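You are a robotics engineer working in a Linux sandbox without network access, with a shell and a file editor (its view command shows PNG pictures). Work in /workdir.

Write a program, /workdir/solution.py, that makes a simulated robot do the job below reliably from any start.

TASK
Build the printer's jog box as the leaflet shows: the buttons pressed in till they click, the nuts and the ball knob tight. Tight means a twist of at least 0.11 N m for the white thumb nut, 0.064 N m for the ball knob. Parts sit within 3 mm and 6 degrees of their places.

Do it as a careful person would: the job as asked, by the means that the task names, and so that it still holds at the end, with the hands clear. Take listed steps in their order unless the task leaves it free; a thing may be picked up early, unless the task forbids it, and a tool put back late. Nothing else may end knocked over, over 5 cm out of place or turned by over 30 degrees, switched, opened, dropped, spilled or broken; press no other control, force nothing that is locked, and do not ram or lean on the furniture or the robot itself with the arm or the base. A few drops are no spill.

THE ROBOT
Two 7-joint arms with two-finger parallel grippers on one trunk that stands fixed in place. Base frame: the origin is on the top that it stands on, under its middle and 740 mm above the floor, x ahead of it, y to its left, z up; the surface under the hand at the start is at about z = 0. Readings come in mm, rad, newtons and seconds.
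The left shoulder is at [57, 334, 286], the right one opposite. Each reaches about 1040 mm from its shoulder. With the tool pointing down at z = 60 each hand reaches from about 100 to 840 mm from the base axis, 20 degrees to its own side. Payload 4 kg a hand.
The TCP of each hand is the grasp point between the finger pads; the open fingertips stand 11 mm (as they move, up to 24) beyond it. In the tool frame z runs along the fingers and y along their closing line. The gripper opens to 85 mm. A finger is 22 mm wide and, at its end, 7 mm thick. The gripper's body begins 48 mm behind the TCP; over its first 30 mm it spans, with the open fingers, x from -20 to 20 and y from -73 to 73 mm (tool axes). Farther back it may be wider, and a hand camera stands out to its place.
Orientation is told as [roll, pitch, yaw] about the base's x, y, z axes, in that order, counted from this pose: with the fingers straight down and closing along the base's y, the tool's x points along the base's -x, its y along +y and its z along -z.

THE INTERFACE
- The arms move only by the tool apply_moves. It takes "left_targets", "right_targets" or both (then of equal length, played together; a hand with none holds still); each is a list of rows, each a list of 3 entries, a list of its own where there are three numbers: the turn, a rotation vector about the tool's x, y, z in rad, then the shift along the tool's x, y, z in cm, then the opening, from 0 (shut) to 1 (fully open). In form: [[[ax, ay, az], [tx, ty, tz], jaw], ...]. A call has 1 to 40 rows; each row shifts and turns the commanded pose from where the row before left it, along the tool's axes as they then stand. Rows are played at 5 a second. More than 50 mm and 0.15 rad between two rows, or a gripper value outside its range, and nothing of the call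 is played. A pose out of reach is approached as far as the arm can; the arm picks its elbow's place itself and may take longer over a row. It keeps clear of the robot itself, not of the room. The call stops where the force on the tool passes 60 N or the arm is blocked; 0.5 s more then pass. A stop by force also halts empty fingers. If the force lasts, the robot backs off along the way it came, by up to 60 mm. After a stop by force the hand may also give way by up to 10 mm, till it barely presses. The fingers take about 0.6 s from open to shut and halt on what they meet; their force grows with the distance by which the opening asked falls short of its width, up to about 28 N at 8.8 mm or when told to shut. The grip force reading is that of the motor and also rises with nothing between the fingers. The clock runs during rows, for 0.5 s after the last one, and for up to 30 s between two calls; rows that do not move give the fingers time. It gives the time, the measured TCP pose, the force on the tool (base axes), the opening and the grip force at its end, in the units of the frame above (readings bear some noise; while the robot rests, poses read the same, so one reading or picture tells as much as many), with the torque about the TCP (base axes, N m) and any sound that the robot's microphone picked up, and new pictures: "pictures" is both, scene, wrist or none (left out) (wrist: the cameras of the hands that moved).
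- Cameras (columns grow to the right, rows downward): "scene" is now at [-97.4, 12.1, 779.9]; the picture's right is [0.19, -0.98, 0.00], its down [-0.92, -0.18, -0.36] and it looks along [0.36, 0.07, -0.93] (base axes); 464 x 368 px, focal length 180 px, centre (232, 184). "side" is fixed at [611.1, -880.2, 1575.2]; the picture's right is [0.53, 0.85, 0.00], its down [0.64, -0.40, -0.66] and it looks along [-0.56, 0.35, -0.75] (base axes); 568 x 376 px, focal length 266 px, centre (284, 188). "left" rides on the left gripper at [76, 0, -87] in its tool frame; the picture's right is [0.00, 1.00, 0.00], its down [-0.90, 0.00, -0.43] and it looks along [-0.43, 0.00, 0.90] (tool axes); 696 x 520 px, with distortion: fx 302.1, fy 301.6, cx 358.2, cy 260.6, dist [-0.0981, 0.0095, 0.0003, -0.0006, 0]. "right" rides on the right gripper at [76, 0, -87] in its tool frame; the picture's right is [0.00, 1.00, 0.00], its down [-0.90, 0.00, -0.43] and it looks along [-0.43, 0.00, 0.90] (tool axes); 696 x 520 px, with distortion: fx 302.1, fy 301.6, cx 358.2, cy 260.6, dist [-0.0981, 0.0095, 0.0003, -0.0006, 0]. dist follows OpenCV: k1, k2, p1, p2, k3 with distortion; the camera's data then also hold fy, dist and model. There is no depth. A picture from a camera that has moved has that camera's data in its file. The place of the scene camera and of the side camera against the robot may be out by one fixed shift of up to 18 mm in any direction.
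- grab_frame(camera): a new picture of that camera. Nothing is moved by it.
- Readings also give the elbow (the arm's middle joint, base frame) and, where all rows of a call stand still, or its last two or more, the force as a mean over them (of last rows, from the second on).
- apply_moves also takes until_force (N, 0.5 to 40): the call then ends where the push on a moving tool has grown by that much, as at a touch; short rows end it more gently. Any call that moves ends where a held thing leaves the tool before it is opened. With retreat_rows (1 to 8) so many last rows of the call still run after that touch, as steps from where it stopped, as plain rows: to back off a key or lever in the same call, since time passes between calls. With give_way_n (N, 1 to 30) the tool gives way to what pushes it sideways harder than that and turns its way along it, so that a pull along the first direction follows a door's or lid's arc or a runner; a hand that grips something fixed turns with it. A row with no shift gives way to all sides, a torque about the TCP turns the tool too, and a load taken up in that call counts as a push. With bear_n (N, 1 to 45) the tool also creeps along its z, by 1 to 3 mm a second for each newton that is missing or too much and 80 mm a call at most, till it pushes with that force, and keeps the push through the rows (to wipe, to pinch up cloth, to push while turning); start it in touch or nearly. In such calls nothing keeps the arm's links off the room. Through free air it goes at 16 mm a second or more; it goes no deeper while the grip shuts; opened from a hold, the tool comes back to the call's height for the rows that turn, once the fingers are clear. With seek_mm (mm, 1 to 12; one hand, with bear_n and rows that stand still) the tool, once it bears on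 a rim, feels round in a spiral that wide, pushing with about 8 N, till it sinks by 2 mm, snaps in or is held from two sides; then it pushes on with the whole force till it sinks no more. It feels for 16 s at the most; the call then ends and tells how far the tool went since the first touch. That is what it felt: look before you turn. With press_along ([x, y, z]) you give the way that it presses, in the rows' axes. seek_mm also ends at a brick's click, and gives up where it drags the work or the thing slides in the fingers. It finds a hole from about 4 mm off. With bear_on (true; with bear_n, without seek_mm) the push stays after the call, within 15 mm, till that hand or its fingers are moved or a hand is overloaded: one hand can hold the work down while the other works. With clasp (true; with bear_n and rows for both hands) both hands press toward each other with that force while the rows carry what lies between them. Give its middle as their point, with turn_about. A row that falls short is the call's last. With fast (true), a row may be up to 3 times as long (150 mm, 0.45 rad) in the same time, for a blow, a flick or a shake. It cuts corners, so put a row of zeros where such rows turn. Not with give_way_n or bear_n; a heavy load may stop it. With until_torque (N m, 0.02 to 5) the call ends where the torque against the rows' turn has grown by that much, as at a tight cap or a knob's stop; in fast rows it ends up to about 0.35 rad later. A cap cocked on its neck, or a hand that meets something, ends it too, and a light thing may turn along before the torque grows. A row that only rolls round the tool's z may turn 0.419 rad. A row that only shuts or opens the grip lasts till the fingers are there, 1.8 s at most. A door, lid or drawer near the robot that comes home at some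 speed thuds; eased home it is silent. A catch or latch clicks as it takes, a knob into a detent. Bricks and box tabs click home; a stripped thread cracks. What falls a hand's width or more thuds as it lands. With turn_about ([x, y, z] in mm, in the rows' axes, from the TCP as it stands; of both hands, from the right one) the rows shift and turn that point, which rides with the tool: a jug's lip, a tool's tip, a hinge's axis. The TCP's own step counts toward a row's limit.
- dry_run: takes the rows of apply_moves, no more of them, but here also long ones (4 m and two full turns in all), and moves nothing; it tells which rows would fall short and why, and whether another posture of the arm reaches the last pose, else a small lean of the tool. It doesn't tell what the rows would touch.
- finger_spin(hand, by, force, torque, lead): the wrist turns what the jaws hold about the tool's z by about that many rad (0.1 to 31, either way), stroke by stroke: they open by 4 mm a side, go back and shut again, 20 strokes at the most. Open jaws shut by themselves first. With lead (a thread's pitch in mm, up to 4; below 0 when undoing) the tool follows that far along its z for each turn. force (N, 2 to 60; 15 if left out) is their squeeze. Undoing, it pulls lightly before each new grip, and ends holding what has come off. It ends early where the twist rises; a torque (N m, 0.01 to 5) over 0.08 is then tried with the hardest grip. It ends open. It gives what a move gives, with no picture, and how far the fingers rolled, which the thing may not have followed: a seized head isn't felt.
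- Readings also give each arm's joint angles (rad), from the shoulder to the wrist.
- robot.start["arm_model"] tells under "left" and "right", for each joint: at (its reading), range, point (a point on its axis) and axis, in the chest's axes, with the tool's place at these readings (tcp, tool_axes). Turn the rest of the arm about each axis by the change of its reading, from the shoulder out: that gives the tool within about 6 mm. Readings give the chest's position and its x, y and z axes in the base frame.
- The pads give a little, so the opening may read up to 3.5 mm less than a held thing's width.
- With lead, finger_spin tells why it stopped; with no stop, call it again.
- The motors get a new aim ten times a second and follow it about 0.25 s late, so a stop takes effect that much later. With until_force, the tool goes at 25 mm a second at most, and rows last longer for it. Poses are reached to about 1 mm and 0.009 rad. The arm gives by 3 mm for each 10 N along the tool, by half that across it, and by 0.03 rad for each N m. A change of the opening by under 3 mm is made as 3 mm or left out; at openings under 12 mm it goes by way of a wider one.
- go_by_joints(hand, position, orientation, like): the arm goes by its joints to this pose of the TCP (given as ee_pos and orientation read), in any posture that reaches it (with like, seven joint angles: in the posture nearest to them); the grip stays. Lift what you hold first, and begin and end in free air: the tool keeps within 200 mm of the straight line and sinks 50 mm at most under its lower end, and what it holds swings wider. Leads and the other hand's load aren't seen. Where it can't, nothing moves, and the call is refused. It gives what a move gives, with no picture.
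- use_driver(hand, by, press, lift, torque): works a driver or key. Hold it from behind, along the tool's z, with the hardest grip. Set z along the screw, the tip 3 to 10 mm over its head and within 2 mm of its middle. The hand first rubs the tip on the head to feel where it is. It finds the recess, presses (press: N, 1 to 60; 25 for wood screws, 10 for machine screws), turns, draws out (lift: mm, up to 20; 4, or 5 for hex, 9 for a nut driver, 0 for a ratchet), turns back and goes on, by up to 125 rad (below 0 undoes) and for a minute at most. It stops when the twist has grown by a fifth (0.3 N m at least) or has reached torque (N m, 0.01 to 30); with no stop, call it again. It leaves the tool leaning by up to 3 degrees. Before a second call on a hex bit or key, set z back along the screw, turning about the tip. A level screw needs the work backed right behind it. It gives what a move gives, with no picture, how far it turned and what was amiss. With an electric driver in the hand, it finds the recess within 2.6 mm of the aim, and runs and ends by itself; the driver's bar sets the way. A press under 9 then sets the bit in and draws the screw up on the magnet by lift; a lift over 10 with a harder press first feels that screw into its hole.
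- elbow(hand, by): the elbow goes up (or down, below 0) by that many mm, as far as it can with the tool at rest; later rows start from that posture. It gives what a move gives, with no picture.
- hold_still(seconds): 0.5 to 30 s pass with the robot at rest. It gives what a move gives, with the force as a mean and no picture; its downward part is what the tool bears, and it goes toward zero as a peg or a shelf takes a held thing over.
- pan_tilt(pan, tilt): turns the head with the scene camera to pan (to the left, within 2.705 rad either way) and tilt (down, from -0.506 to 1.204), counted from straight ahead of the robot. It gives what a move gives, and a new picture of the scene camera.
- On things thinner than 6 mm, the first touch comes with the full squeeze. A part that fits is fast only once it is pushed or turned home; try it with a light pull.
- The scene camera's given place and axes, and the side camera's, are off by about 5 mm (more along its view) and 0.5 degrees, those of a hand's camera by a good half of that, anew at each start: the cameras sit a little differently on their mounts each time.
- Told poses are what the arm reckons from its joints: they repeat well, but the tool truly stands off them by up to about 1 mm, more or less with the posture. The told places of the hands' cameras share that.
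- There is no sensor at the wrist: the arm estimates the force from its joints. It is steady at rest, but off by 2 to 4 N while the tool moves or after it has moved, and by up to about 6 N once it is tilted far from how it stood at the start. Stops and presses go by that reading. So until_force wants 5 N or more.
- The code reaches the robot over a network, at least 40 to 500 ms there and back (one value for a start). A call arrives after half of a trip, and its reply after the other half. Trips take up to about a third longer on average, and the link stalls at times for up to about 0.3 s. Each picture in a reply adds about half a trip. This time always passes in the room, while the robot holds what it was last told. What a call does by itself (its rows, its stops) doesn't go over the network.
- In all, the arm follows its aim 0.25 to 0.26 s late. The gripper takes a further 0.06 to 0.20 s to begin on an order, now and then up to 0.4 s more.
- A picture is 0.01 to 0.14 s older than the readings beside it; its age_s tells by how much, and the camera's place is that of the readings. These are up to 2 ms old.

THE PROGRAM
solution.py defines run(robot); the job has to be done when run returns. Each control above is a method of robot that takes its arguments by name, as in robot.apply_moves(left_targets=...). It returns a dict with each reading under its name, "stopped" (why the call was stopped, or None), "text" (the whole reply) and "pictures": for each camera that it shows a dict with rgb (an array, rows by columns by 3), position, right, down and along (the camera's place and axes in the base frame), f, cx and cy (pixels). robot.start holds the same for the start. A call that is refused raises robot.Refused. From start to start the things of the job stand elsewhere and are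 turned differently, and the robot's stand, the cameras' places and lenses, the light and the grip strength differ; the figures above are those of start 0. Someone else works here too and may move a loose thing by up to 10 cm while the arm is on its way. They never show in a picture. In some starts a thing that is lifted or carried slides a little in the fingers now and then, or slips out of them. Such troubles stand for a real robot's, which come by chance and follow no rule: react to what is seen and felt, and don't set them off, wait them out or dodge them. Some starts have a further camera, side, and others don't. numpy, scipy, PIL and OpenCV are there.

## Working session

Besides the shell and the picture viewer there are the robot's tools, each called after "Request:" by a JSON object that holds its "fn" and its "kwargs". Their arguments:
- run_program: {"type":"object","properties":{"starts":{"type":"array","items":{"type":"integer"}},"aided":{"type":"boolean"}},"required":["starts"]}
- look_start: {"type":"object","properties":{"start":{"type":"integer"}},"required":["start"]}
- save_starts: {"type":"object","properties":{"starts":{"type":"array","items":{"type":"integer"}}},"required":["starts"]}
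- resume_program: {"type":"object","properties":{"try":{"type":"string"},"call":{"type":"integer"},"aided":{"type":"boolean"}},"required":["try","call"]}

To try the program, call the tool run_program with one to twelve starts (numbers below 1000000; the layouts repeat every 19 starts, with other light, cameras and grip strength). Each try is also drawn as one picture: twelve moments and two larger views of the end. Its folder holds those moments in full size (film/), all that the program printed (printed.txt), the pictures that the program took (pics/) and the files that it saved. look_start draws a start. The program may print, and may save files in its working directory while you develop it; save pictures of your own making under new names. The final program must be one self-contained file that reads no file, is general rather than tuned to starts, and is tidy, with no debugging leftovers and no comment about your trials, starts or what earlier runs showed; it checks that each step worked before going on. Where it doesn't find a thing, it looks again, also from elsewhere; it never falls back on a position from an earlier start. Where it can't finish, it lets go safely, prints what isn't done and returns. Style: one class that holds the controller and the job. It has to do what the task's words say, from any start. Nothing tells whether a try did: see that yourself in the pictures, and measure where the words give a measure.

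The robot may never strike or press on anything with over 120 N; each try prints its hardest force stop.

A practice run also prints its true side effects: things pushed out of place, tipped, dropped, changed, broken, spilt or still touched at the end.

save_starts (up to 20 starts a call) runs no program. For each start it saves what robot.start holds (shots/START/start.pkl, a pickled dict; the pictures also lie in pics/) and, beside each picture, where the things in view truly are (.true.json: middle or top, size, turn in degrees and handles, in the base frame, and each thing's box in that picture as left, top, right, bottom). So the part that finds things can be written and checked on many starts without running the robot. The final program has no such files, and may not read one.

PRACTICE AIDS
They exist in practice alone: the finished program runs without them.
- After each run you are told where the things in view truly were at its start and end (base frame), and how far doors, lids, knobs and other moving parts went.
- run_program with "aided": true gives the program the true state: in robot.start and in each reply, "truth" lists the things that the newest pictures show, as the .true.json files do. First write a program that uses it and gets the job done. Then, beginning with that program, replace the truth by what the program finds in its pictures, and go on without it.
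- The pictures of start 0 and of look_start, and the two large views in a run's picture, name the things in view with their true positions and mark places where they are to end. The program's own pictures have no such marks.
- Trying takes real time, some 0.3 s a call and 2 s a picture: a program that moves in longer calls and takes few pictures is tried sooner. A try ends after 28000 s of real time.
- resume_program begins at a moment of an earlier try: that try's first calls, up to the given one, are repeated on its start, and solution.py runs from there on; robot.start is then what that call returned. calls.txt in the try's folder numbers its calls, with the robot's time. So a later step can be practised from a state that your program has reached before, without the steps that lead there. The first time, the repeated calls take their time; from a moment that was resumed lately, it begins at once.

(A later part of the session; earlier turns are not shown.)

View /tmp/scenes.png

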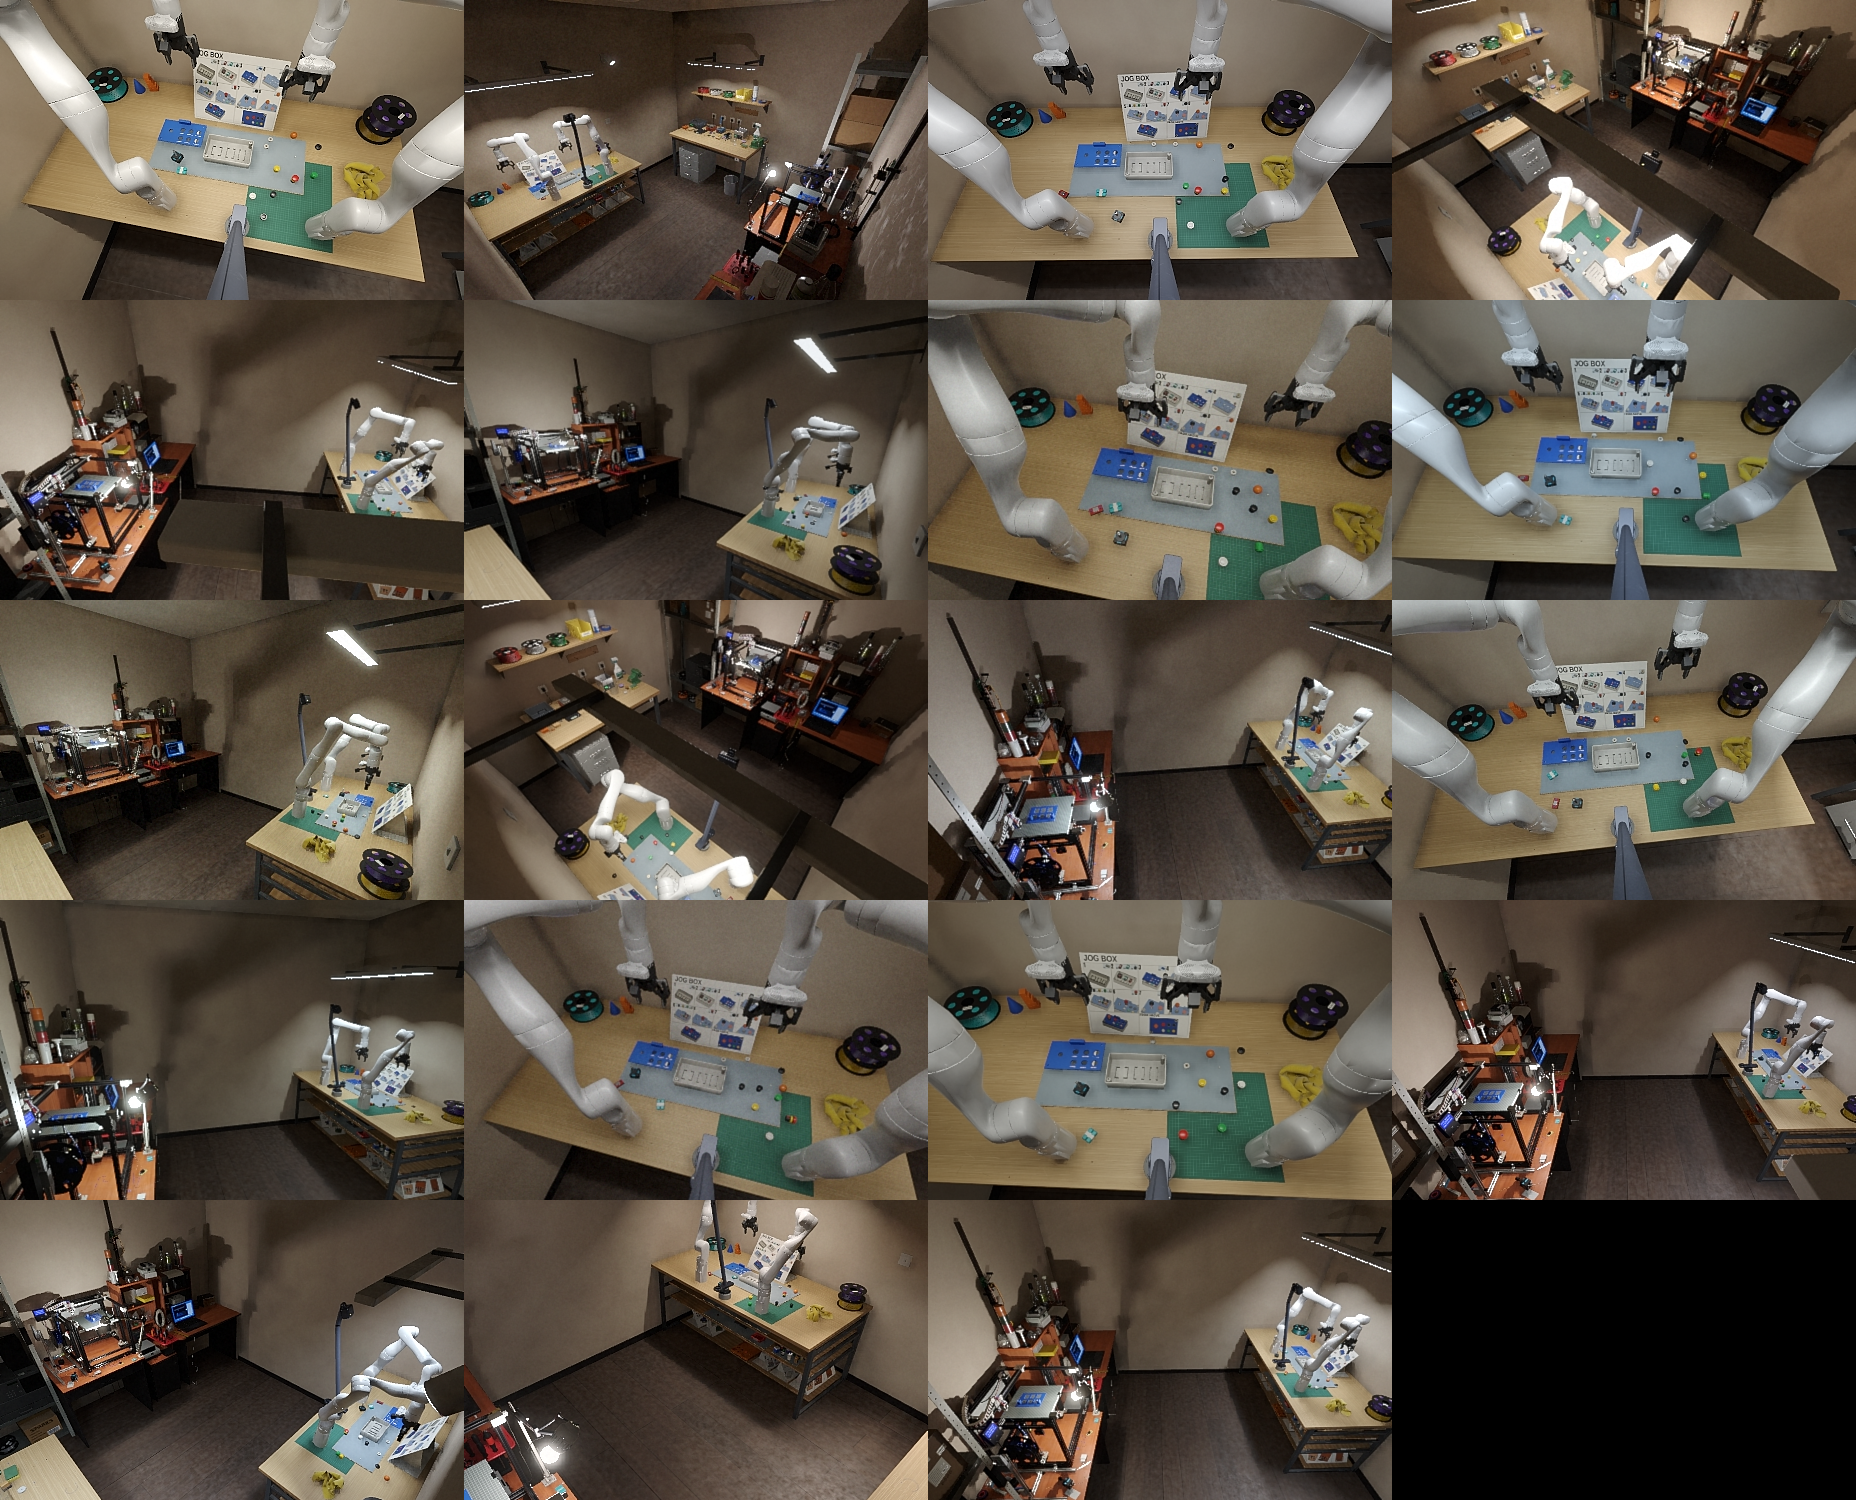

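```bash
cd /workdir; sed -n '86,400p' /tmp/o.txt | grep -v -e 'trial print' -e 'printed cone' | cut -c1-100; python3 -c "
from PIL import Image
for c in ['left','right']:
  for k,rng in enumerate([range(0,9),range(9,18)]):
    W=Image.new('RGB',(696*3,520*3))
    for i,s in enumerate(rng): W.paste(Image.open(f'shots/{s}/pics/000_{c}.png').rotate(180),(696*(i%3),520*(i//3)))
    W.save(f'/tmp/{c}{k}.png')
"
```

```text
--- 5 [434.8, 149.9, 332.8] [471.3, -271.4, 335.4] None [0.2, -0.0, 285.8] ['scene', 'right', 'left'
    ball knob [571.0, -327.0, 15.0] [34.0, 33.0, 30.0] -23.0 0 [0.0, 31.0]
    battery block [175.0, 188.0, 13.0] [34.0, 46.0, 17.0] -52.0 10 [0.0, 26.0]
    black push button [244.0, -283.0, 22.0] [28.0, 28.0, 28.0] 162.0 0 [8.0, 37.0]
    button panel [407.0, 200.0, 33.0] [220.0, 130.0, 25.0] -90.0 0 [20.0, 45.0]
    dust collar [374.0, -289.0, 14.0] [32.0, 32.0, 12.0] 23.0 0 [8.0, 20.0]
    green push button [215.0, -202.0, 22.0] [28.0, 28.0, 28.0] -45.0 0 [8.0, 37.0]
    jog box case [340.0, -50.0, 36.0] [220.0, 130.0, 57.0] -90.0 0 [8.0, 65.0]
    jog box leaflet [620.0, -47.0, 133.0] [420.0, 193.0, 265.0] -88.0 0 [0.0, 265.0]
    jog box parts board [340.0, -50.0, 10.0] [740.0, 290.0, 20.0] -90.0 0 [0.0, 20.0]
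    joystick unit [164.0, 101.0, 43.0] [42.0, 42.0, 78.0] 121.0 13 [0.0, 85.0]
    radio module [217.0, 270.0, 15.0] [26.0, 48.0, 14.0] -156.0 0 [8.0, 22.0]
    stop button [317.0, -207.0, 28.0] [31.0, 31.0, 40.0] 178.0 0 [8.0, 49.0]
    white push button [225.0, -381.0, 22.0] [28.0, 28.0, 28.0] 127.0 0 [8.0, 37.0]
    white thumb nut [380.0, -240.0, 15.0] [24.0, 24.0, 14.0] 6.0 0 [8.0, 22.0]
    white thumb nut [456.0, -28.0, 15.0] [24.0, 24.0, 14.0] 45.0 0 [8.0, 22.0]
    yellow push button [331.0, -401.0, 22.0] [28.0, 28.0, 28.0] 140.0 0 [8.0, 37.0]
--- 6 [432.2, 157.2, 257.3] [508.8, -270.8, 260.0] [0.18, 1.058] [0.2, -0.1, 285.9] ['scene', 'right
    ball knob [389.0, -279.0, 23.0] [34.0, 33.0, 30.0] -98.0 0 [8.0, 39.0]
    battery block [222.0, 231.0, 17.0] [34.0, 46.0, 17.0] 25.0 0 [8.0, 25.0]
    black push button [306.0, -261.0, 22.0] [28.0, 28.0, 28.0] -15.0 0 [8.0, 37.0]
    black push button [368.0, -198.0, 22.0] [28.0, 28.0, 28.0] 33.0 0 [8.0, 37.0]
    button panel [407.0, 250.0, 33.0] [220.0, 130.0, 25.0] -90.0 0 [20.0, 45.0]
    dust collar [494.0, -335.0, 11.0] [32.0, 32.0, 12.0] 157.0 20 [-2.0, 24.0]
    green push button [170.0, -282.0, 13.0] [28.0, 28.0, 28.0] 83.0 84 [-8.0, 34.0]
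    jog box case [340.0, 0.0, 36.0] [220.0, 130.0, 57.0] -90.0 0 [8.0, 65.0]
    jog box leaflet [612.0, 52.0, 133.0] [420.0, 193.0, 265.0] -93.0 0 [0.0, 265.0]
    joystick unit [117.0, 182.0, 39.0] [42.0, 42.0, 78.0] -3.0 0 [0.0, 78.0]
    radio module [201.0, 299.0, 15.0] [26.0, 48.0, 14.0] -146.0 0 [8.0, 22.0]
    stop button [208.0, -141.0, 28.0] [31.0, 31.0, 40.0] 170.0 0 [8.0, 49.0]
    white push button [101.0, -163.0, 14.0] [28.0, 28.0, 28.0] -85.0 0 [0.0, 29.0]
    white thumb nut [453.0, -188.0, 15.0] [24.0, 24.0, 14.0] 27.0 0 [8.0, 22.0]
    white thumb nut [455.0, -115.0, 15.0] [24.0, 24.0, 14.0] 3.0 0 [8.0, 22.0]
    yellow push button [278.0, -328.0, 22.0] [28.0, 28.0, 28.0] -121.0 0 [8.0, 37.0]
--- 7 [455.4, 298.5, 274.2] [369.4, -69.1, 358.8] [0.028, 1.201] [-0.0, 0.1, 285.6] ['scene', 'right
    ball knob [345.0, -298.0, 23.0] [34.0, 33.0, 30.0] 33.0 0 [8.0, 39.0]
    battery block [40.0, 244.0, 9.0] [34.0, 46.0, 17.0] -17.0 0 [0.0, 17.0]
    black push button [57.0, -242.0, 14.0] [28.0, 28.0, 28.0] 165.0 0 [0.0, 29.0]
    black push button [174.0, -214.0, 22.0] [28.0, 28.0, 28.0] 0.0 0 [8.0, 37.0]
    button panel [357.0, 300.0, 33.0] [220.0, 130.0, 25.0] -90.0 0 [20.0, 45.0]
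    dust collar [443.0, -252.0, 11.0] [32.0, 32.0, 12.0] 101.0 22 [-1.0, 24.0]
    green push button [158.0, -338.0, 13.0] [28.0, 28.0, 28.0] 5.0 84 [-6.0, 33.0]
    jog box case [290.0, 50.0, 36.0] [220.0, 130.0, 57.0] -90.0 0 [8.0, 65.0]
    jog box leaflet [573.0, 23.0, 133.0] [420.0, 193.0, 265.0] -89.0 0 [0.0, 265.0]
    joystick unit [202.0, 329.0, 47.0] [42.0, 42.0, 78.0] -165.0 0 [8.0, 86.0]
    radio module [218.0, 459.0, 7.0] [26.0, 48.0, 14.0] -177.0 0 [0.0, 14.0]
    stop button [164.0, -119.0, 28.0] [31.0, 31.0, 40.0] -100.0 0 [8.0, 49.0]
    white push button [298.0, -101.0, 22.0] [28.0, 28.0, 28.0] -28.0 0 [8.0, 37.0]
    white thumb nut [432.0, -154.0, 15.0] [24.0, 24.0, 14.0] 9.0 2 [8.0, 22.0]
    white thumb nut [445.0, 163.0, 12.0] [24.0, 24.0, 14.0] -82.0 90 [-1.0, 25.0]
    yellow push button [251.0, -332.0, 14.0] [28.0, 28.0, 28.0] -70.0 0 [0.0, 29.0]
--- 8 [410.7, 207.9, 316.5] [436.2, -145.7, 284.1] None [-0.1, -0.0, 286.1] ['scene', 'right', 'left
    ball knob [393.0, -357.0, 23.0] [34.0, 33.0, 30.0] -104.0 0 [8.0, 39.0]
    black push button [180.0, -223.0, 13.0] [28.0, 28.0, 28.0] 90.0 84 [-5.0, 31.0]
    button panel [407.0, 250.0, 33.0] [220.0, 130.0, 25.0] -90.0 0 [20.0, 45.0]
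    dust collar [467.0, -373.0, 13.0] [32.0, 32.0, 12.0] 51.0 31 [-4.0, 30.0]
    green push button [344.0, -233.0, 22.0] [28.0, 28.0, 28.0] -123.0 0 [8.0, 37.0]
    jog box case [340.0, 0.0, 36.0] [220.0, 130.0, 57.0] -90.0 0 [8.0, 65.0]
    jog box leaflet [619.0, -39.0, 133.0] [420.0, 193.0, 265.0] -88.0 0 [0.0, 265.0]
    jog box parts board [340.0, 0.0, 10.0] [740.0, 290.0, 20.0] -90.0 0 [0.0, 20.0]
    joystick unit [228.0, 260.0, 47.0] [42.0, 42.0, 78.0] -88.0 0 [8.0, 86.0]
    radio module [249.0, 363.0, 15.0] [26.0, 48.0, 14.0] -32.0 0 [8.0, 22.0]
    stop button [316.0, -332.0, 28.0] [31.0, 31.0, 40.0] -87.0 0 [8.0, 49.0]
    white push button [240.0, -252.0, 22.0] [28.0, 28.0, 28.0] 78.0 0 [8.0, 37.0]
    white thumb nut [455.0, -51.0, 15.0] [24.0, 24.0, 14.0] -62.0 0 [8.0, 22.0]
    white thumb nut [482.0, 44.0, 15.0] [24.0, 24.0, 14.0] 64.0 0 [8.0, 22.0]
    yellow push button [338.0, -165.0, 22.0] [28.0, 28.0, 28.0] -167.0 0 [8.0, 37.0]
--- 9 [441.4, 126.1, 293.3] [464.3, -283.2, 314.4] None [0.1, -0.0, 285.8] ['scene', 'right', 'left'
    ball knob [421.0, -311.0, 23.0] [34.0, 33.0, 30.0] 16.0 0 [8.0, 39.0]
    battery block [253.0, 148.0, 17.0] [34.0, 46.0, 17.0] 105.0 0 [8.0, 25.0]
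    black push button [263.0, -399.0, 13.0] [28.0, 28.0, 28.0] 163.0 84 [-8.0, 34.0]
    button panel [407.0, 250.0, 33.0] [220.0, 130.0, 25.0] -90.0 0 [20.0, 45.0]
    dust collar [572.0, -335.0, 6.0] [32.0, 32.0, 12.0] -152.0 0 [0.0, 12.0]
    green push button [326.0, -229.0, 22.0] [28.0, 28.0, 28.0] -4.0 0 [8.0, 37.0]
    jog box case [340.0, 0.0, 36.0] [220.0, 130.0, 57.0] -90.0 0 [8.0, 65.0]
    jog box leaflet [623.0, -4.0, 133.0] [420.0, 193.0, 265.0] -88.0 0 [0.0, 265.0]
    jog box parts board [340.0, 0.0, 10.0] [740.0, 290.0, 20.0] -90.0 0 [0.0, 20.0]
    joystick unit [197.0, 279.0, 47.0] [42.0, 42.0, 78.0] 62.0 0 [8.0, 86.0]
    radio module [179.0, 368.0, 12.0] [26.0, 48.0, 14.0] -101.0 12 [0.0, 23.0]
    stop button [228.0, -279.0, 28.0] [31.0, 31.0, 40.0] -64.0 0 [8.0, 49.0]
    white push button [206.0, -133.0, 22.0] [28.0, 28.0, 28.0] -85.0 0 [8.0, 37.0]
    white thumb nut [421.0, -145.0, 15.0] [24.0, 24.0, 14.0] -83.0 0 [8.0, 22.0]
    white thumb nut [433.0, -51.0, 15.0] [24.0, 24.0, 14.0] -175.0 0 [8.0, 22.0]
--- 10 [441.8, 426.9, 253.6] [454.4, -67.7, 278.0] None [0.1, -0.0, 286.0] ['scene', 'right', 'left'
    ball knob [398.0, -209.0, 23.0] [34.0, 33.0, 30.0] -22.0 0 [8.0, 39.0]
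    battery block [270.0, 305.0, 17.0] [34.0, 46.0, 17.0] -141.0 0 [8.0, 25.0]
    black push button [302.0, -295.0, 13.0] [28.0, 28.0, 28.0] 156.0 84 [-5.0, 31.0]
    button panel [407.0, 350.0, 33.0] [220.0, 130.0, 25.0] -90.0 0 [20.0, 45.0]
    dust collar [479.0, -148.0, 14.0] [32.0, 32.0, 12.0] -160.0 0 [8.0, 20.0]
    jog box case [340.0, 100.0, 36.0] [220.0, 130.0, 57.0] -90.0 0 [8.0, 65.0]
    jog box leaflet [616.0, 133.0, 133.0] [420.0, 193.0, 265.0] -87.0 0 [0.0, 265.0]
    jog box parts board [340.0, 100.0, 10.0] [740.0, 290.0, 20.0] -90.0 0 [0.0, 20.0]
    joystick unit [119.0, 231.0, 39.0] [42.0, 42.0, 78.0] -7.0 0 [0.0, 78.0]
    radio module [232.0, 418.0, 15.0] [26.0, 48.0, 14.0] 27.0 0 [8.0, 22.0]
    white thumb nut [380.0, -79.0, 15.0] [24.0, 24.0, 14.0] -164.0 0 [8.0, 22.0]
    white thumb nut [463.0, 31.0, 15.0] [24.0, 24.0, 14.0] -12.0 0 [8.0, 22.0]
    yellow push button [274.0, -222.0, 22.0] [28.0, 28.0, 28.0] 152.0 0 [8.0, 37.0]
--- 11 [420.5, 185.2, 266.4] [488.3, -238.3, 328.4] [-0.112, 1.201] [-0.0, 0.1, 285.8] ['scene', 'ri
    ball knob [563.0, -246.0, 15.0] [34.0, 33.0, 30.0] 117.0 0 [0.0, 31.0]
    battery block [284.0, 310.0, 17.0] [34.0, 46.0, 17.0] -146.0 0 [8.0, 25.0]
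    black push button [271.0, -337.0, 22.0] [28.0, 28.0, 28.0] 10.0 0 [8.0, 37.0]
    black push button [339.0, -164.0, 22.0] [28.0, 28.0, 28.0] -9.0 0 [8.0, 37.0]
    button panel [407.0, 250.0, 33.0] [220.0, 130.0, 25.0] -90.0 0 [20.0, 45.0]
    dust collar [405.0, -373.0, 13.0] [32.0, 32.0, 12.0] 1.0 30 [0.0, 26.0]
    green push button [320.0, -344.0, 22.0] [28.0, 28.0, 28.0] -88.0 0 [8.0, 37.0]
    jog box case [340.0, 0.0, 36.0] [220.0, 130.0, 57.0] -90.0 0 [8.0, 65.0]
    jog box leaflet [622.0, 32.0, 133.0] [420.0, 193.0, 265.0] -92.0 0 [0.0, 265.0]
    joystick unit [130.0, 193.0, 39.0] [42.0, 42.0, 78.0] -7.0 0 [0.0, 78.0]
    radio module [143.0, 294.0, 7.0] [26.0, 48.0, 14.0] -102.0 0 [0.0, 14.0]
    stop button [330.0, -416.0, 20.0] [31.0, 31.0, 40.0] 21.0 0 [0.0, 41.0]
    white push button [183.0, -307.0, 14.0] [28.0, 28.0, 28.0] 64.0 0 [0.0, 29.0]
    white thumb nut [445.0, -78.0, 15.0] [24.0, 24.0, 14.0] -153.0 0 [8.0, 22.0]
    white thumb nut [448.0, -4.0, 15.0] [24.0, 24.0, 14.0] -84.0 0 [8.0, 22.0]
    yellow push button [168.0, -176.0, 13.0] [28.0, 28.0, 28.0] 91.0 84 [-5.0, 31.0]
--- 12 [405.3, 217.2, 291.7] [495.3, -225.3, 313.0] None [-0.0, -0.2, 285.7] ['scene', 'right', 'lef
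    ball knob [445.0, -336.0, 23.0] [34.0, 33.0, 30.0] 164.0 0 [8.0, 39.0]
    battery block [176.0, 274.0, 13.0] [34.0, 46.0, 17.0] 116.0 10 [0.0, 27.0]
    black push button [245.0, -361.0, 22.0] [28.0, 28.0, 28.0] -40.0 0 [8.0, 37.0]
    black push button [275.0, -166.0, 22.0] [28.0, 28.0, 28.0] 14.0 0 [8.0, 37.0]
    button panel [407.0, 250.0, 33.0] [220.0, 130.0, 25.0] -90.0 0 [20.0, 45.0]
    dust collar [509.0, -424.0, 6.0] [32.0, 32.0, 12.0] -50.0 0 [0.0, 12.0]
    green push button [166.0, -192.0, 13.0] [28.0, 28.0, 28.0] 88.0 84 [-5.0, 31.0]
    jog box case [340.0, 0.0, 36.0] [220.0, 130.0, 57.0] -90.0 0 [8.0, 65.0]
    jog box leaflet [628.0, 12.0, 133.0] [420.0, 193.0, 265.0] -92.0 0 [0.0, 265.0]
    joystick unit [248.0, 266.0, 47.0] [42.0, 42.0, 78.0] 107.0 0 [8.0, 86.0]
    radio module [220.0, 381.0, 12.0] [26.0, 48.0, 14.0] 104.0 17 [0.0, 24.0]
    stop button [162.0, -311.0, 14.0] [31.0, 31.0, 40.0] 76.0 83 [-9.0, 37.0]
    white push button [367.0, -267.0, 22.0] [28.0, 28.0, 28.0] 155.0 0 [8.0, 37.0]
    white thumb nut [469.0, -132.0, 15.0] [24.0, 24.0, 14.0] -107.0 0 [8.0, 22.0]
    white thumb nut [492.0, 52.0, 11.0] [24.0, 24.0, 14.0] 79.0 42 [-4.0, 26.0]
    yellow push button [329.0, -422.0, 14.0] [28.0, 28.0, 28.0] 131.0 0 [0.0, 29.0]
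--- 13 [445.7, 311.0, 310.1] [365.8, -87.3, 358.9] [0.243, 1.093] [-0.1, 0.0, 285.7] ['scene', 'righ
    ball knob [370.0, -269.0, 23.0] [34.0, 33.0, 30.0] -12.0 0 [8.0, 39.0]
    battery block [171.0, 237.0, 13.0] [34.0, 46.0, 17.0] 104.0 9 [0.0, 25.0]
    black push button [335.0, -91.0, 22.0] [28.0, 28.0, 28.0] -30.0 0 [8.0, 37.0]
    black push button [344.0, -168.0, 22.0] [28.0, 28.0, 28.0] 67.0 0 [8.0, 37.0]
    button panel [407.0, 350.0, 33.0] [220.0, 130.0, 25.0] -90.0 0 [20.0, 45.0]
    dust collar [470.0, -264.0, 14.0] [32.0, 32.0, 12.0] 67.0 0 [8.0, 20.0]
    green push button [318.0, -250.0, 22.0] [28.0, 28.0, 28.0] -136.0 0 [8.0, 37.0]
    jog box case [340.0, 100.0, 36.0] [220.0, 130.0, 57.0] -90.0 0 [8.0, 65.0]
    jog box leaflet [630.0, 100.0, 133.0] [420.0, 193.0, 265.0] -90.0 0 [0.0, 265.0]
    joystick unit [288.0, 399.0, 47.0] [42.0, 42.0, 78.0] -170.0 0 [8.0, 86.0]
    radio module [220.0, 457.0, 15.0] [26.0, 48.0, 14.0] 54.0 0 [8.0, 22.0]
    stop button [236.0, -309.0, 14.0] [31.0, 31.0, 40.0] -169.0 83 [-9.0, 37.0]
    white push button [144.0, -227.0, 14.0] [28.0, 28.0, 28.0] 49.0 0 [0.0, 29.0]
    white thumb nut [463.0, 14.0, 15.0] [24.0, 24.0, 14.0] -42.0 0 [8.0, 22.0]
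    white thumb nut [499.0, -101.0, 7.0] [24.0, 24.0, 14.0] -142.0 0 [0.0, 14.0]
    yellow push button [251.0, -158.0, 22.0] [28.0, 28.0, 28.0] -159.0 0 [8.0, 37.0]
--- 14 [457.1, 294.0, 259.2] [370.4, -61.2, 331.5] [0.044, 1.112] [-0.0, -0.0, 285.8] ['scene', 'rig
    ball knob [435.0, -186.0, 23.0] [34.0, 33.0, 30.0] 87.0 0 [8.0, 39.0]
    battery block [94.0, 243.0, 9.0] [34.0, 46.0, 17.0] -122.0 0 [0.0, 17.0]
    black push button [211.0, -50.0, 22.0] [28.0, 28.0, 28.0] 42.0 0 [8.0, 37.0]
    black push button [273.0, -228.0, 22.0] [28.0, 28.0, 28.0] -130.0 0 [8.0, 37.0]
    button panel [407.0, 350.0, 33.0] [220.0, 130.0, 25.0] -90.0 0 [20.0, 45.0]
    dust collar [468.0, -318.0, 6.0] [32.0, 32.0, 12.0] -33.0 0 [0.0, 12.0]
    green push button [135.0, -208.0, 14.0] [28.0, 28.0, 28.0] -73.0 0 [0.0, 29.0]
    jog box case [340.0, 100.0, 36.0] [220.0, 130.0, 57.0] -90.0 0 [8.0, 65.0]
    jog box leaflet [625.0, 104.0, 133.0] [420.0, 193.0, 265.0] -91.0 0 [0.0, 265.0]
    joystick unit [260.0, 299.0, 47.0] [42.0, 42.0, 78.0] 71.0 0 [8.0, 86.0]
    radio module [123.0, 412.0, 7.0] [26.0, 48.0, 14.0] 25.0 0 [0.0, 14.0]
    stop button [104.0, -74.0, 20.0] [31.0, 31.0, 40.0] 86.0 0 [0.0, 41.0]
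    white push button [304.0, -294.0, 14.0] [28.0, 28.0, 28.0] -53.0 0 [0.0, 29.0]
    white thumb nut [378.0, -91.0, 15.0] [24.0, 24.0, 14.0] 175.0 0 [8.0, 22.0]
    white thumb nut [491.0, 47.0, 11.0] [24.0, 24.0, 14.0] 55.0 48 [-6.0, 29.0]
    yellow push button [302.0, -147.0, 22.0] [28.0, 28.0, 28.0] -163.0 0 [8.0, 37.0]
--- 15 [492.2, 298.3, 276.9] [440.8, -130.7, 279.5] None [0.1, 0.2, 285.8] ['scene', 'right', 'left'
    ball knob [413.0, -260.0, 23.0] [34.0, 33.0, 30.0] 62.0 0 [8.0, 39.0]
    black push button [356.0, -317.0, 14.0] [28.0, 28.0, 28.0] 111.0 0 [0.0, 29.0]
    button panel [407.0, 350.0, 33.0] [220.0, 130.0, 25.0] -90.0 0 [20.0, 45.0]
    dust collar [405.0, -168.0, 14.0] [32.0, 32.0, 12.0] 36.0 0 [8.0, 20.0]
    green push button [238.0, -232.0, 22.0] [28.0, 28.0, 28.0] 14.0 0 [8.0, 37.0]
    jog box case [340.0, 100.0, 36.0] [220.0, 130.0, 57.0] -90.0 0 [8.0, 65.0]
    jog box leaflet [629.0, 127.0, 133.0] [420.0, 193.0, 265.0] -88.0 0 [0.0, 265.0]
    jog box parts board [340.0, 100.0, 10.0] [740.0, 290.0, 20.0] -90.0 0 [0.0, 20.0]
    joystick unit [247.0, 254.0, 47.0] [42.0, 42.0, 78.0] -88.0 0 [8.0, 86.0]
    stop button [249.0, -181.0, 28.0] [31.0, 31.0, 40.0] -179.0 0 [8.0, 49.0]
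    white thumb nut [461.0, 129.0, 15.0] [24.0, 24.0, 14.0] 152.0 0 [8.0, 22.0]
    white thumb nut [503.0, -47.0, 7.0] [24.0, 24.0, 14.0] 11.0 0 [0.0, 14.0]
    yellow push button [369.0, -92.0, 22.0] [28.0, 28.0, 28.0] -115.0 0 [8.0, 37.0]
--- 16 [434.6, 149.1, 272.2] [478.8, -257.5, 343.2] None [-0.1, 0.0, 285.8] ['scene', 'right', 'left
    ball knob [518.0, -302.0, 15.0] [34.0, 33.0, 30.0] 15.0 0 [0.0, 31.0]
    black push button [305.0, -120.0, 22.0] [28.0, 28.0, 28.0] -74.0 0 [8.0, 37.0]
    button panel [357.0, 300.0, 33.0] [220.0, 130.0, 25.0] -90.0 0 [20.0, 45.0]
    dust collar [440.0, -249.0, 12.0] [32.0, 32.0, 12.0] 142.0 27 [-3.0, 28.0]
    jog box case [290.0, 50.0, 36.0] [220.0, 130.0, 57.0] -90.0 0 [8.0, 65.0]
    jog box leaflet [569.0, 55.0, 133.0] [420.0, 193.0, 265.0] -93.0 0 [0.0, 265.0]
    jog box parts board [290.0, 50.0, 10.0] [740.0, 290.0, 20.0] -90.0 0 [0.0, 20.0]
    joystick unit [116.0, 215.0, 43.0] [42.0, 42.0, 78.0] -47.0 9 [0.0, 86.0]
    radio module [190.0, 398.0, 15.0] [26.0, 48.0, 14.0] -84.0 0 [8.0, 22.0]
    white push button [247.0, -100.0, 22.0] [28.0, 28.0, 28.0] 145.0 0 [8.0, 37.0]
    white thumb nut [405.0, -148.0, 15.0] [24.0, 24.0, 14.0] 81.0 0 [8.0, 22.0]
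    white thumb nut [406.0, 4.0, 15.0] [24.0, 24.0, 14.0] -61.0 0 [8.0, 22.0]
    yellow push button [230.0, -347.0, 13.0] [28.0, 28.0, 28.0] -2.0 84 [-5.0, 31.0]
--- 17 [428.3, 167.3, 341.5] [478.0, -259.2, 280.8] None [-0.0, 0.1, 285.9] ['scene', 'right', 'left
    ball knob [451.0, -340.0, 23.0] [34.0, 33.0, 30.0] 66.0 0 [8.0, 39.0]
    battery block [280.0, 159.0, 17.0] [34.0, 46.0, 17.0] -118.0 0 [8.0, 25.0]
    black push button [268.0, -441.0, 14.0] [28.0, 28.0, 28.0] 176.0 0 [0.0, 29.0]
    button panel [407.0, 250.0, 33.0] [220.0, 130.0, 25.0] -90.0 0 [20.0, 45.0]
    dust collar [518.0, -230.0, 6.0] [32.0, 32.0, 12.0] -50.0 0 [0.0, 12.0]
    jog box case [340.0, 0.0, 36.0] [220.0, 130.0, 57.0] -90.0 0 [8.0, 65.0]
    jog box leaflet [621.0, 37.0, 133.0] [420.0, 193.0, 265.0] -92.0 0 [0.0, 265.0]
    jog box parts board [340.0, 0.0, 10.0] [740.0, 290.0, 20.0] -90.0 0 [0.0, 20.0]
    radio module [177.0, 357.0, 11.0] [26.0, 48.0, 14.0] -31.0 11 [0.0, 23.0]
    stop button [340.0, -315.0, 28.0] [31.0, 31.0, 40.0] -43.0 0 [8.0, 49.0]
    white push button [293.0, -179.0, 22.0] [28.0, 28.0, 28.0] -71.0 0 [8.0, 37.0]
    white thumb nut [430.0, -204.0, 15.0] [24.0, 24.0, 14.0] 105.0 0 [8.0, 22.0]
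    white thumb nut [480.0, -15.0, 15.0] [24.0, 24.0, 14.0] 2.0 0 [8.0, 22.0]
--- 18 [431.0, 160.1, 276.8] [423.2, -180.2, 334.7] None [-0.1, 0.0, 285.9] ['scene', 'right', 'left
    ball knob [378.0, -233.0, 23.0] [34.0, 33.0, 30.0] 19.0 0 [8.0, 39.0]
    battery block [184.0, 301.0, 17.0] [34.0, 46.0, 17.0] 28.0 0 [8.0, 25.0]
    black push button [282.0, -227.0, 22.0] [28.0, 28.0, 28.0] -130.0 0 [8.0, 37.0]
    black push button [297.0, -334.0, 14.0] [28.0, 28.0, 28.0] -121.0 0 [0.0, 29.0]
    button panel [357.0, 300.0, 33.0] [220.0, 130.0, 25.0] -90.0 0 [20.0, 45.0]
    dust collar [431.0, -293.0, 14.0] [32.0, 32.0, 12.0] 12.0 0 [8.0, 20.0]
    jog box case [290.0, 50.0, 36.0] [220.0, 130.0, 57.0] -90.0 0 [8.0, 65.0]
    jog box leaflet [569.0, 53.0, 133.0] [420.0, 193.0, 265.0] -94.0 0 [0.0, 265.0]
    jog box parts board [290.0, 50.0, 10.0] [740.0, 290.0, 20.0] -90.0 0 [0.0, 20.0]
    joystick unit [50.0, 233.0, 39.0] [42.0, 42.0, 78.0] -18.0 0 [0.0, 78.0]
    radio module [192.0, 441.0, 11.0] [26.0, 48.0, 14.0] -21.0 10 [0.0, 22.0]
    white push button [215.0, -335.0, 13.0] [28.0, 28.0, 28.0] -152.0 84 [-5.0, 31.0]
    white thumb nut [407.0, -75.0, 15.0] [24.0, 24.0, 14.0] 157.0 0 [8.0, 22.0]
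    white thumb nut [425.0, -169.0, 15.0] [24.0, 24.0, 14.0] -136.0 0 [8.0, 22.0]
    yellow push button [221.0, -175.0, 22.0] [28.0, 28.0, 28.0] 117.0 0 [8.0, 37.0]
```

View /tmp/left0.png

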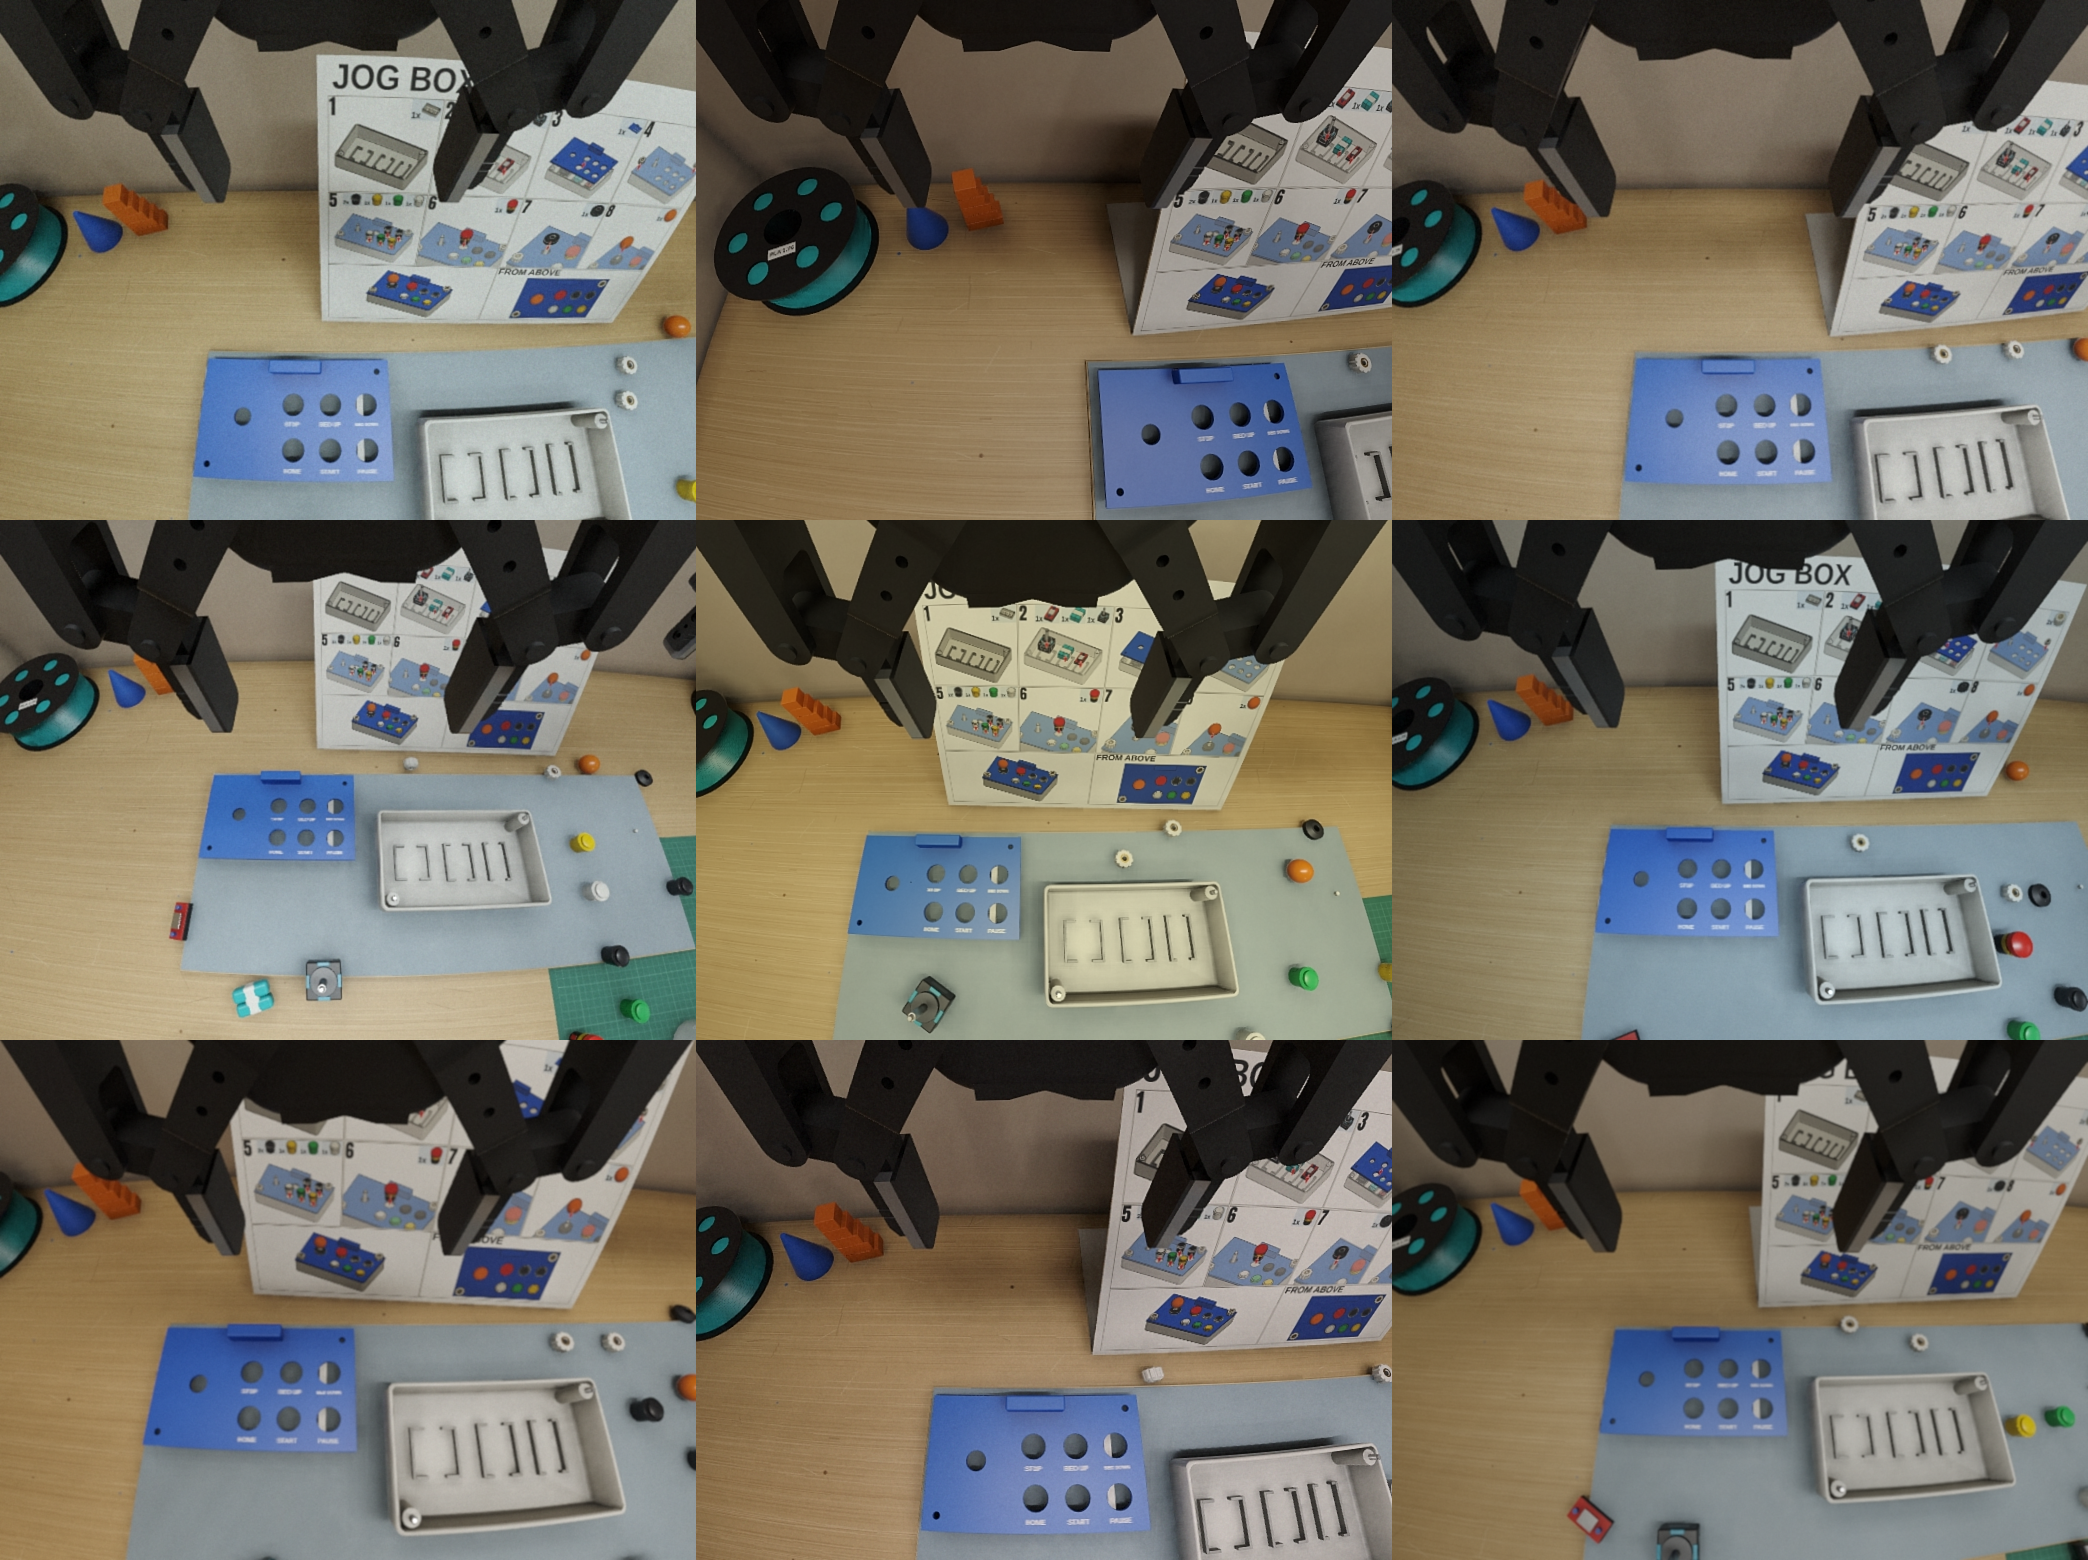

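```bash
mkdir -p /workdir/dev; cd /workdir; cat > dev/base.py <<'EOF'
import numpy as np, pickle, json
from scipy.spatial.transform import Rotation as Rot
R0=np.diag([-1.,1.,-1.])
def rot(yaw=0,pitch=0,roll=0): return Rot.from_euler('xyz',[roll,pitch,yaw]).as_matrix()@R0
class B:
    def __init__(s,robot):
        s.r=robot; s.last=robot.start; s.jaw={'left':1.0,'right':1.0}; s.n=0
    def pose(s,h):
        return np.array(s.last[h+'_ee_pos'],float), Rot.from_euler('xyz',s.last[h+'_orientation']).as_matrix()@R0
    def rows(s,h,p,R,jaw=None,step=40,astep=0.14,start=None):
        p0,Ra=start or s.pose(h); p=np.array(p,float)
        if R is None: R=Ra
        rv=Rot.from_matrix(Ra.T@R).as_rotvec()
        n=int(max(1,np.ceil(np.linalg.norm(p-p0)/step),np.ceil(np.linalg.norm(rv)/astep)))
        if jaw is not None: s.jaw[h]=jaw
        out=[];Rc=Ra
        for i in range(n):
            out.append([list(map(float,rv/n)),list(map(float,Rc.T@(p-p0)/n/10)),float(s.jaw[h])])
            Rc=Rc@Rot.from_rotvec(rv/n).as_matrix()
        return out
    def play(s,h,rows,**k):
        s.last=s.r.apply_moves(**{h+'_targets':rows},**k); return s.last
    def go(s,h,p,R=None,jaw=None,step=40,astep=0.14,**k):
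        rows=s.rows(h,p,R,jaw,step,astep)
        while len(rows)>40:
            s.play(h,rows[:40],**k); rows=rows[40:]
            if s.last['stopped']: return s.last
        r=s.play(h,rows,**k)
        q,Q=s.pose(h)
        print('go',h,np.round(p,1),'err',np.round(q-p,1),'aerr',None if R is None else np.round(Rot.from_matrix(Q@R.T).as_rotvec(),3),'F',r[h+'_ft_force'],'w',r[h+'_grip_width'],'t',r['t'],r['stopped'] or '')
        return r
    def grip(s,h,jaw):
        s.jaw[h]=jaw
        r=s.play(h,[[[0,0,0],[0,0,0],jaw]]); print('grip',h,jaw,r[h+'_grip_width'],r[h+'_grasp_force'],r[h+'_ft_force'],r['stopped'] or ''); return r
    def snap(s,h,name):
        r=s.r.grab_frame(camera=h); pic=dict(r['pictures'][h]); pic['tool']=s.pose(h); pic['truth']=r.get('truth'); pic['width']=s.last[h+'_grip_width']
        pickle.dump(pic,open(name+'.pkl','wb')); return pic
EOF
cat > dev/e1.py <<'EOF'
def run(robot):
    b=B(robot)
    print(robot.start.get('truth'))
    h='left'
    b.go('right',[400,-300,300],rot())
    for i,(p,pit) in enumerate([([500,205,290],-0.75),([500,20,290],-0.75),([430,205,200],-0.75),([430,20,200],-0.75),([540,215,290],-0.8),([540,110,290],-0.8),([540,0,290],-0.8),([480,215,200],-0.8),([480,110,200],-0.8),([480,0,200],-0.8),([450,30,140],-0.7),([450,200,140],-0.7)]):
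        r=b.go(h,p,rot(0,pit)); b.snap(h,f'leaf{i}')
    print(r['text'])
    b.go(h,[400,200,220],rot())
    for i,(p,yaw) in enumerate([([380,100,130],0),([380,160,100],0),([380,40,100],0),([420,350,110],0),([440,400,70],0),([300,335,110],0),([240,297,60],0),([230,420,150],0)]):
        b.go(h,p,rot(yaw)); b.snap(h,f'L{i}')
    b.go(h,[350,400,250],rot())
    h='right'
    for i,(p,yaw) in enumerate([([440,-80,60],0),([440,-203,100],0),([490,-331,60],0),([280,-218,80],0),([320,-135,70],0),([200,-134,70],0),([200,-134,200],0),([150,-100,120],0)]):
        b.go(h,p,rot(yaw)); b.snap(h,f'R{i}')
    print(b.last['text'])
    r=robot.grab_frame(camera='right'); print(r.keys(), r['text'])
EOF
cat dev/base.py dev/e1.py > solution.py
```

```text
(no output)
```

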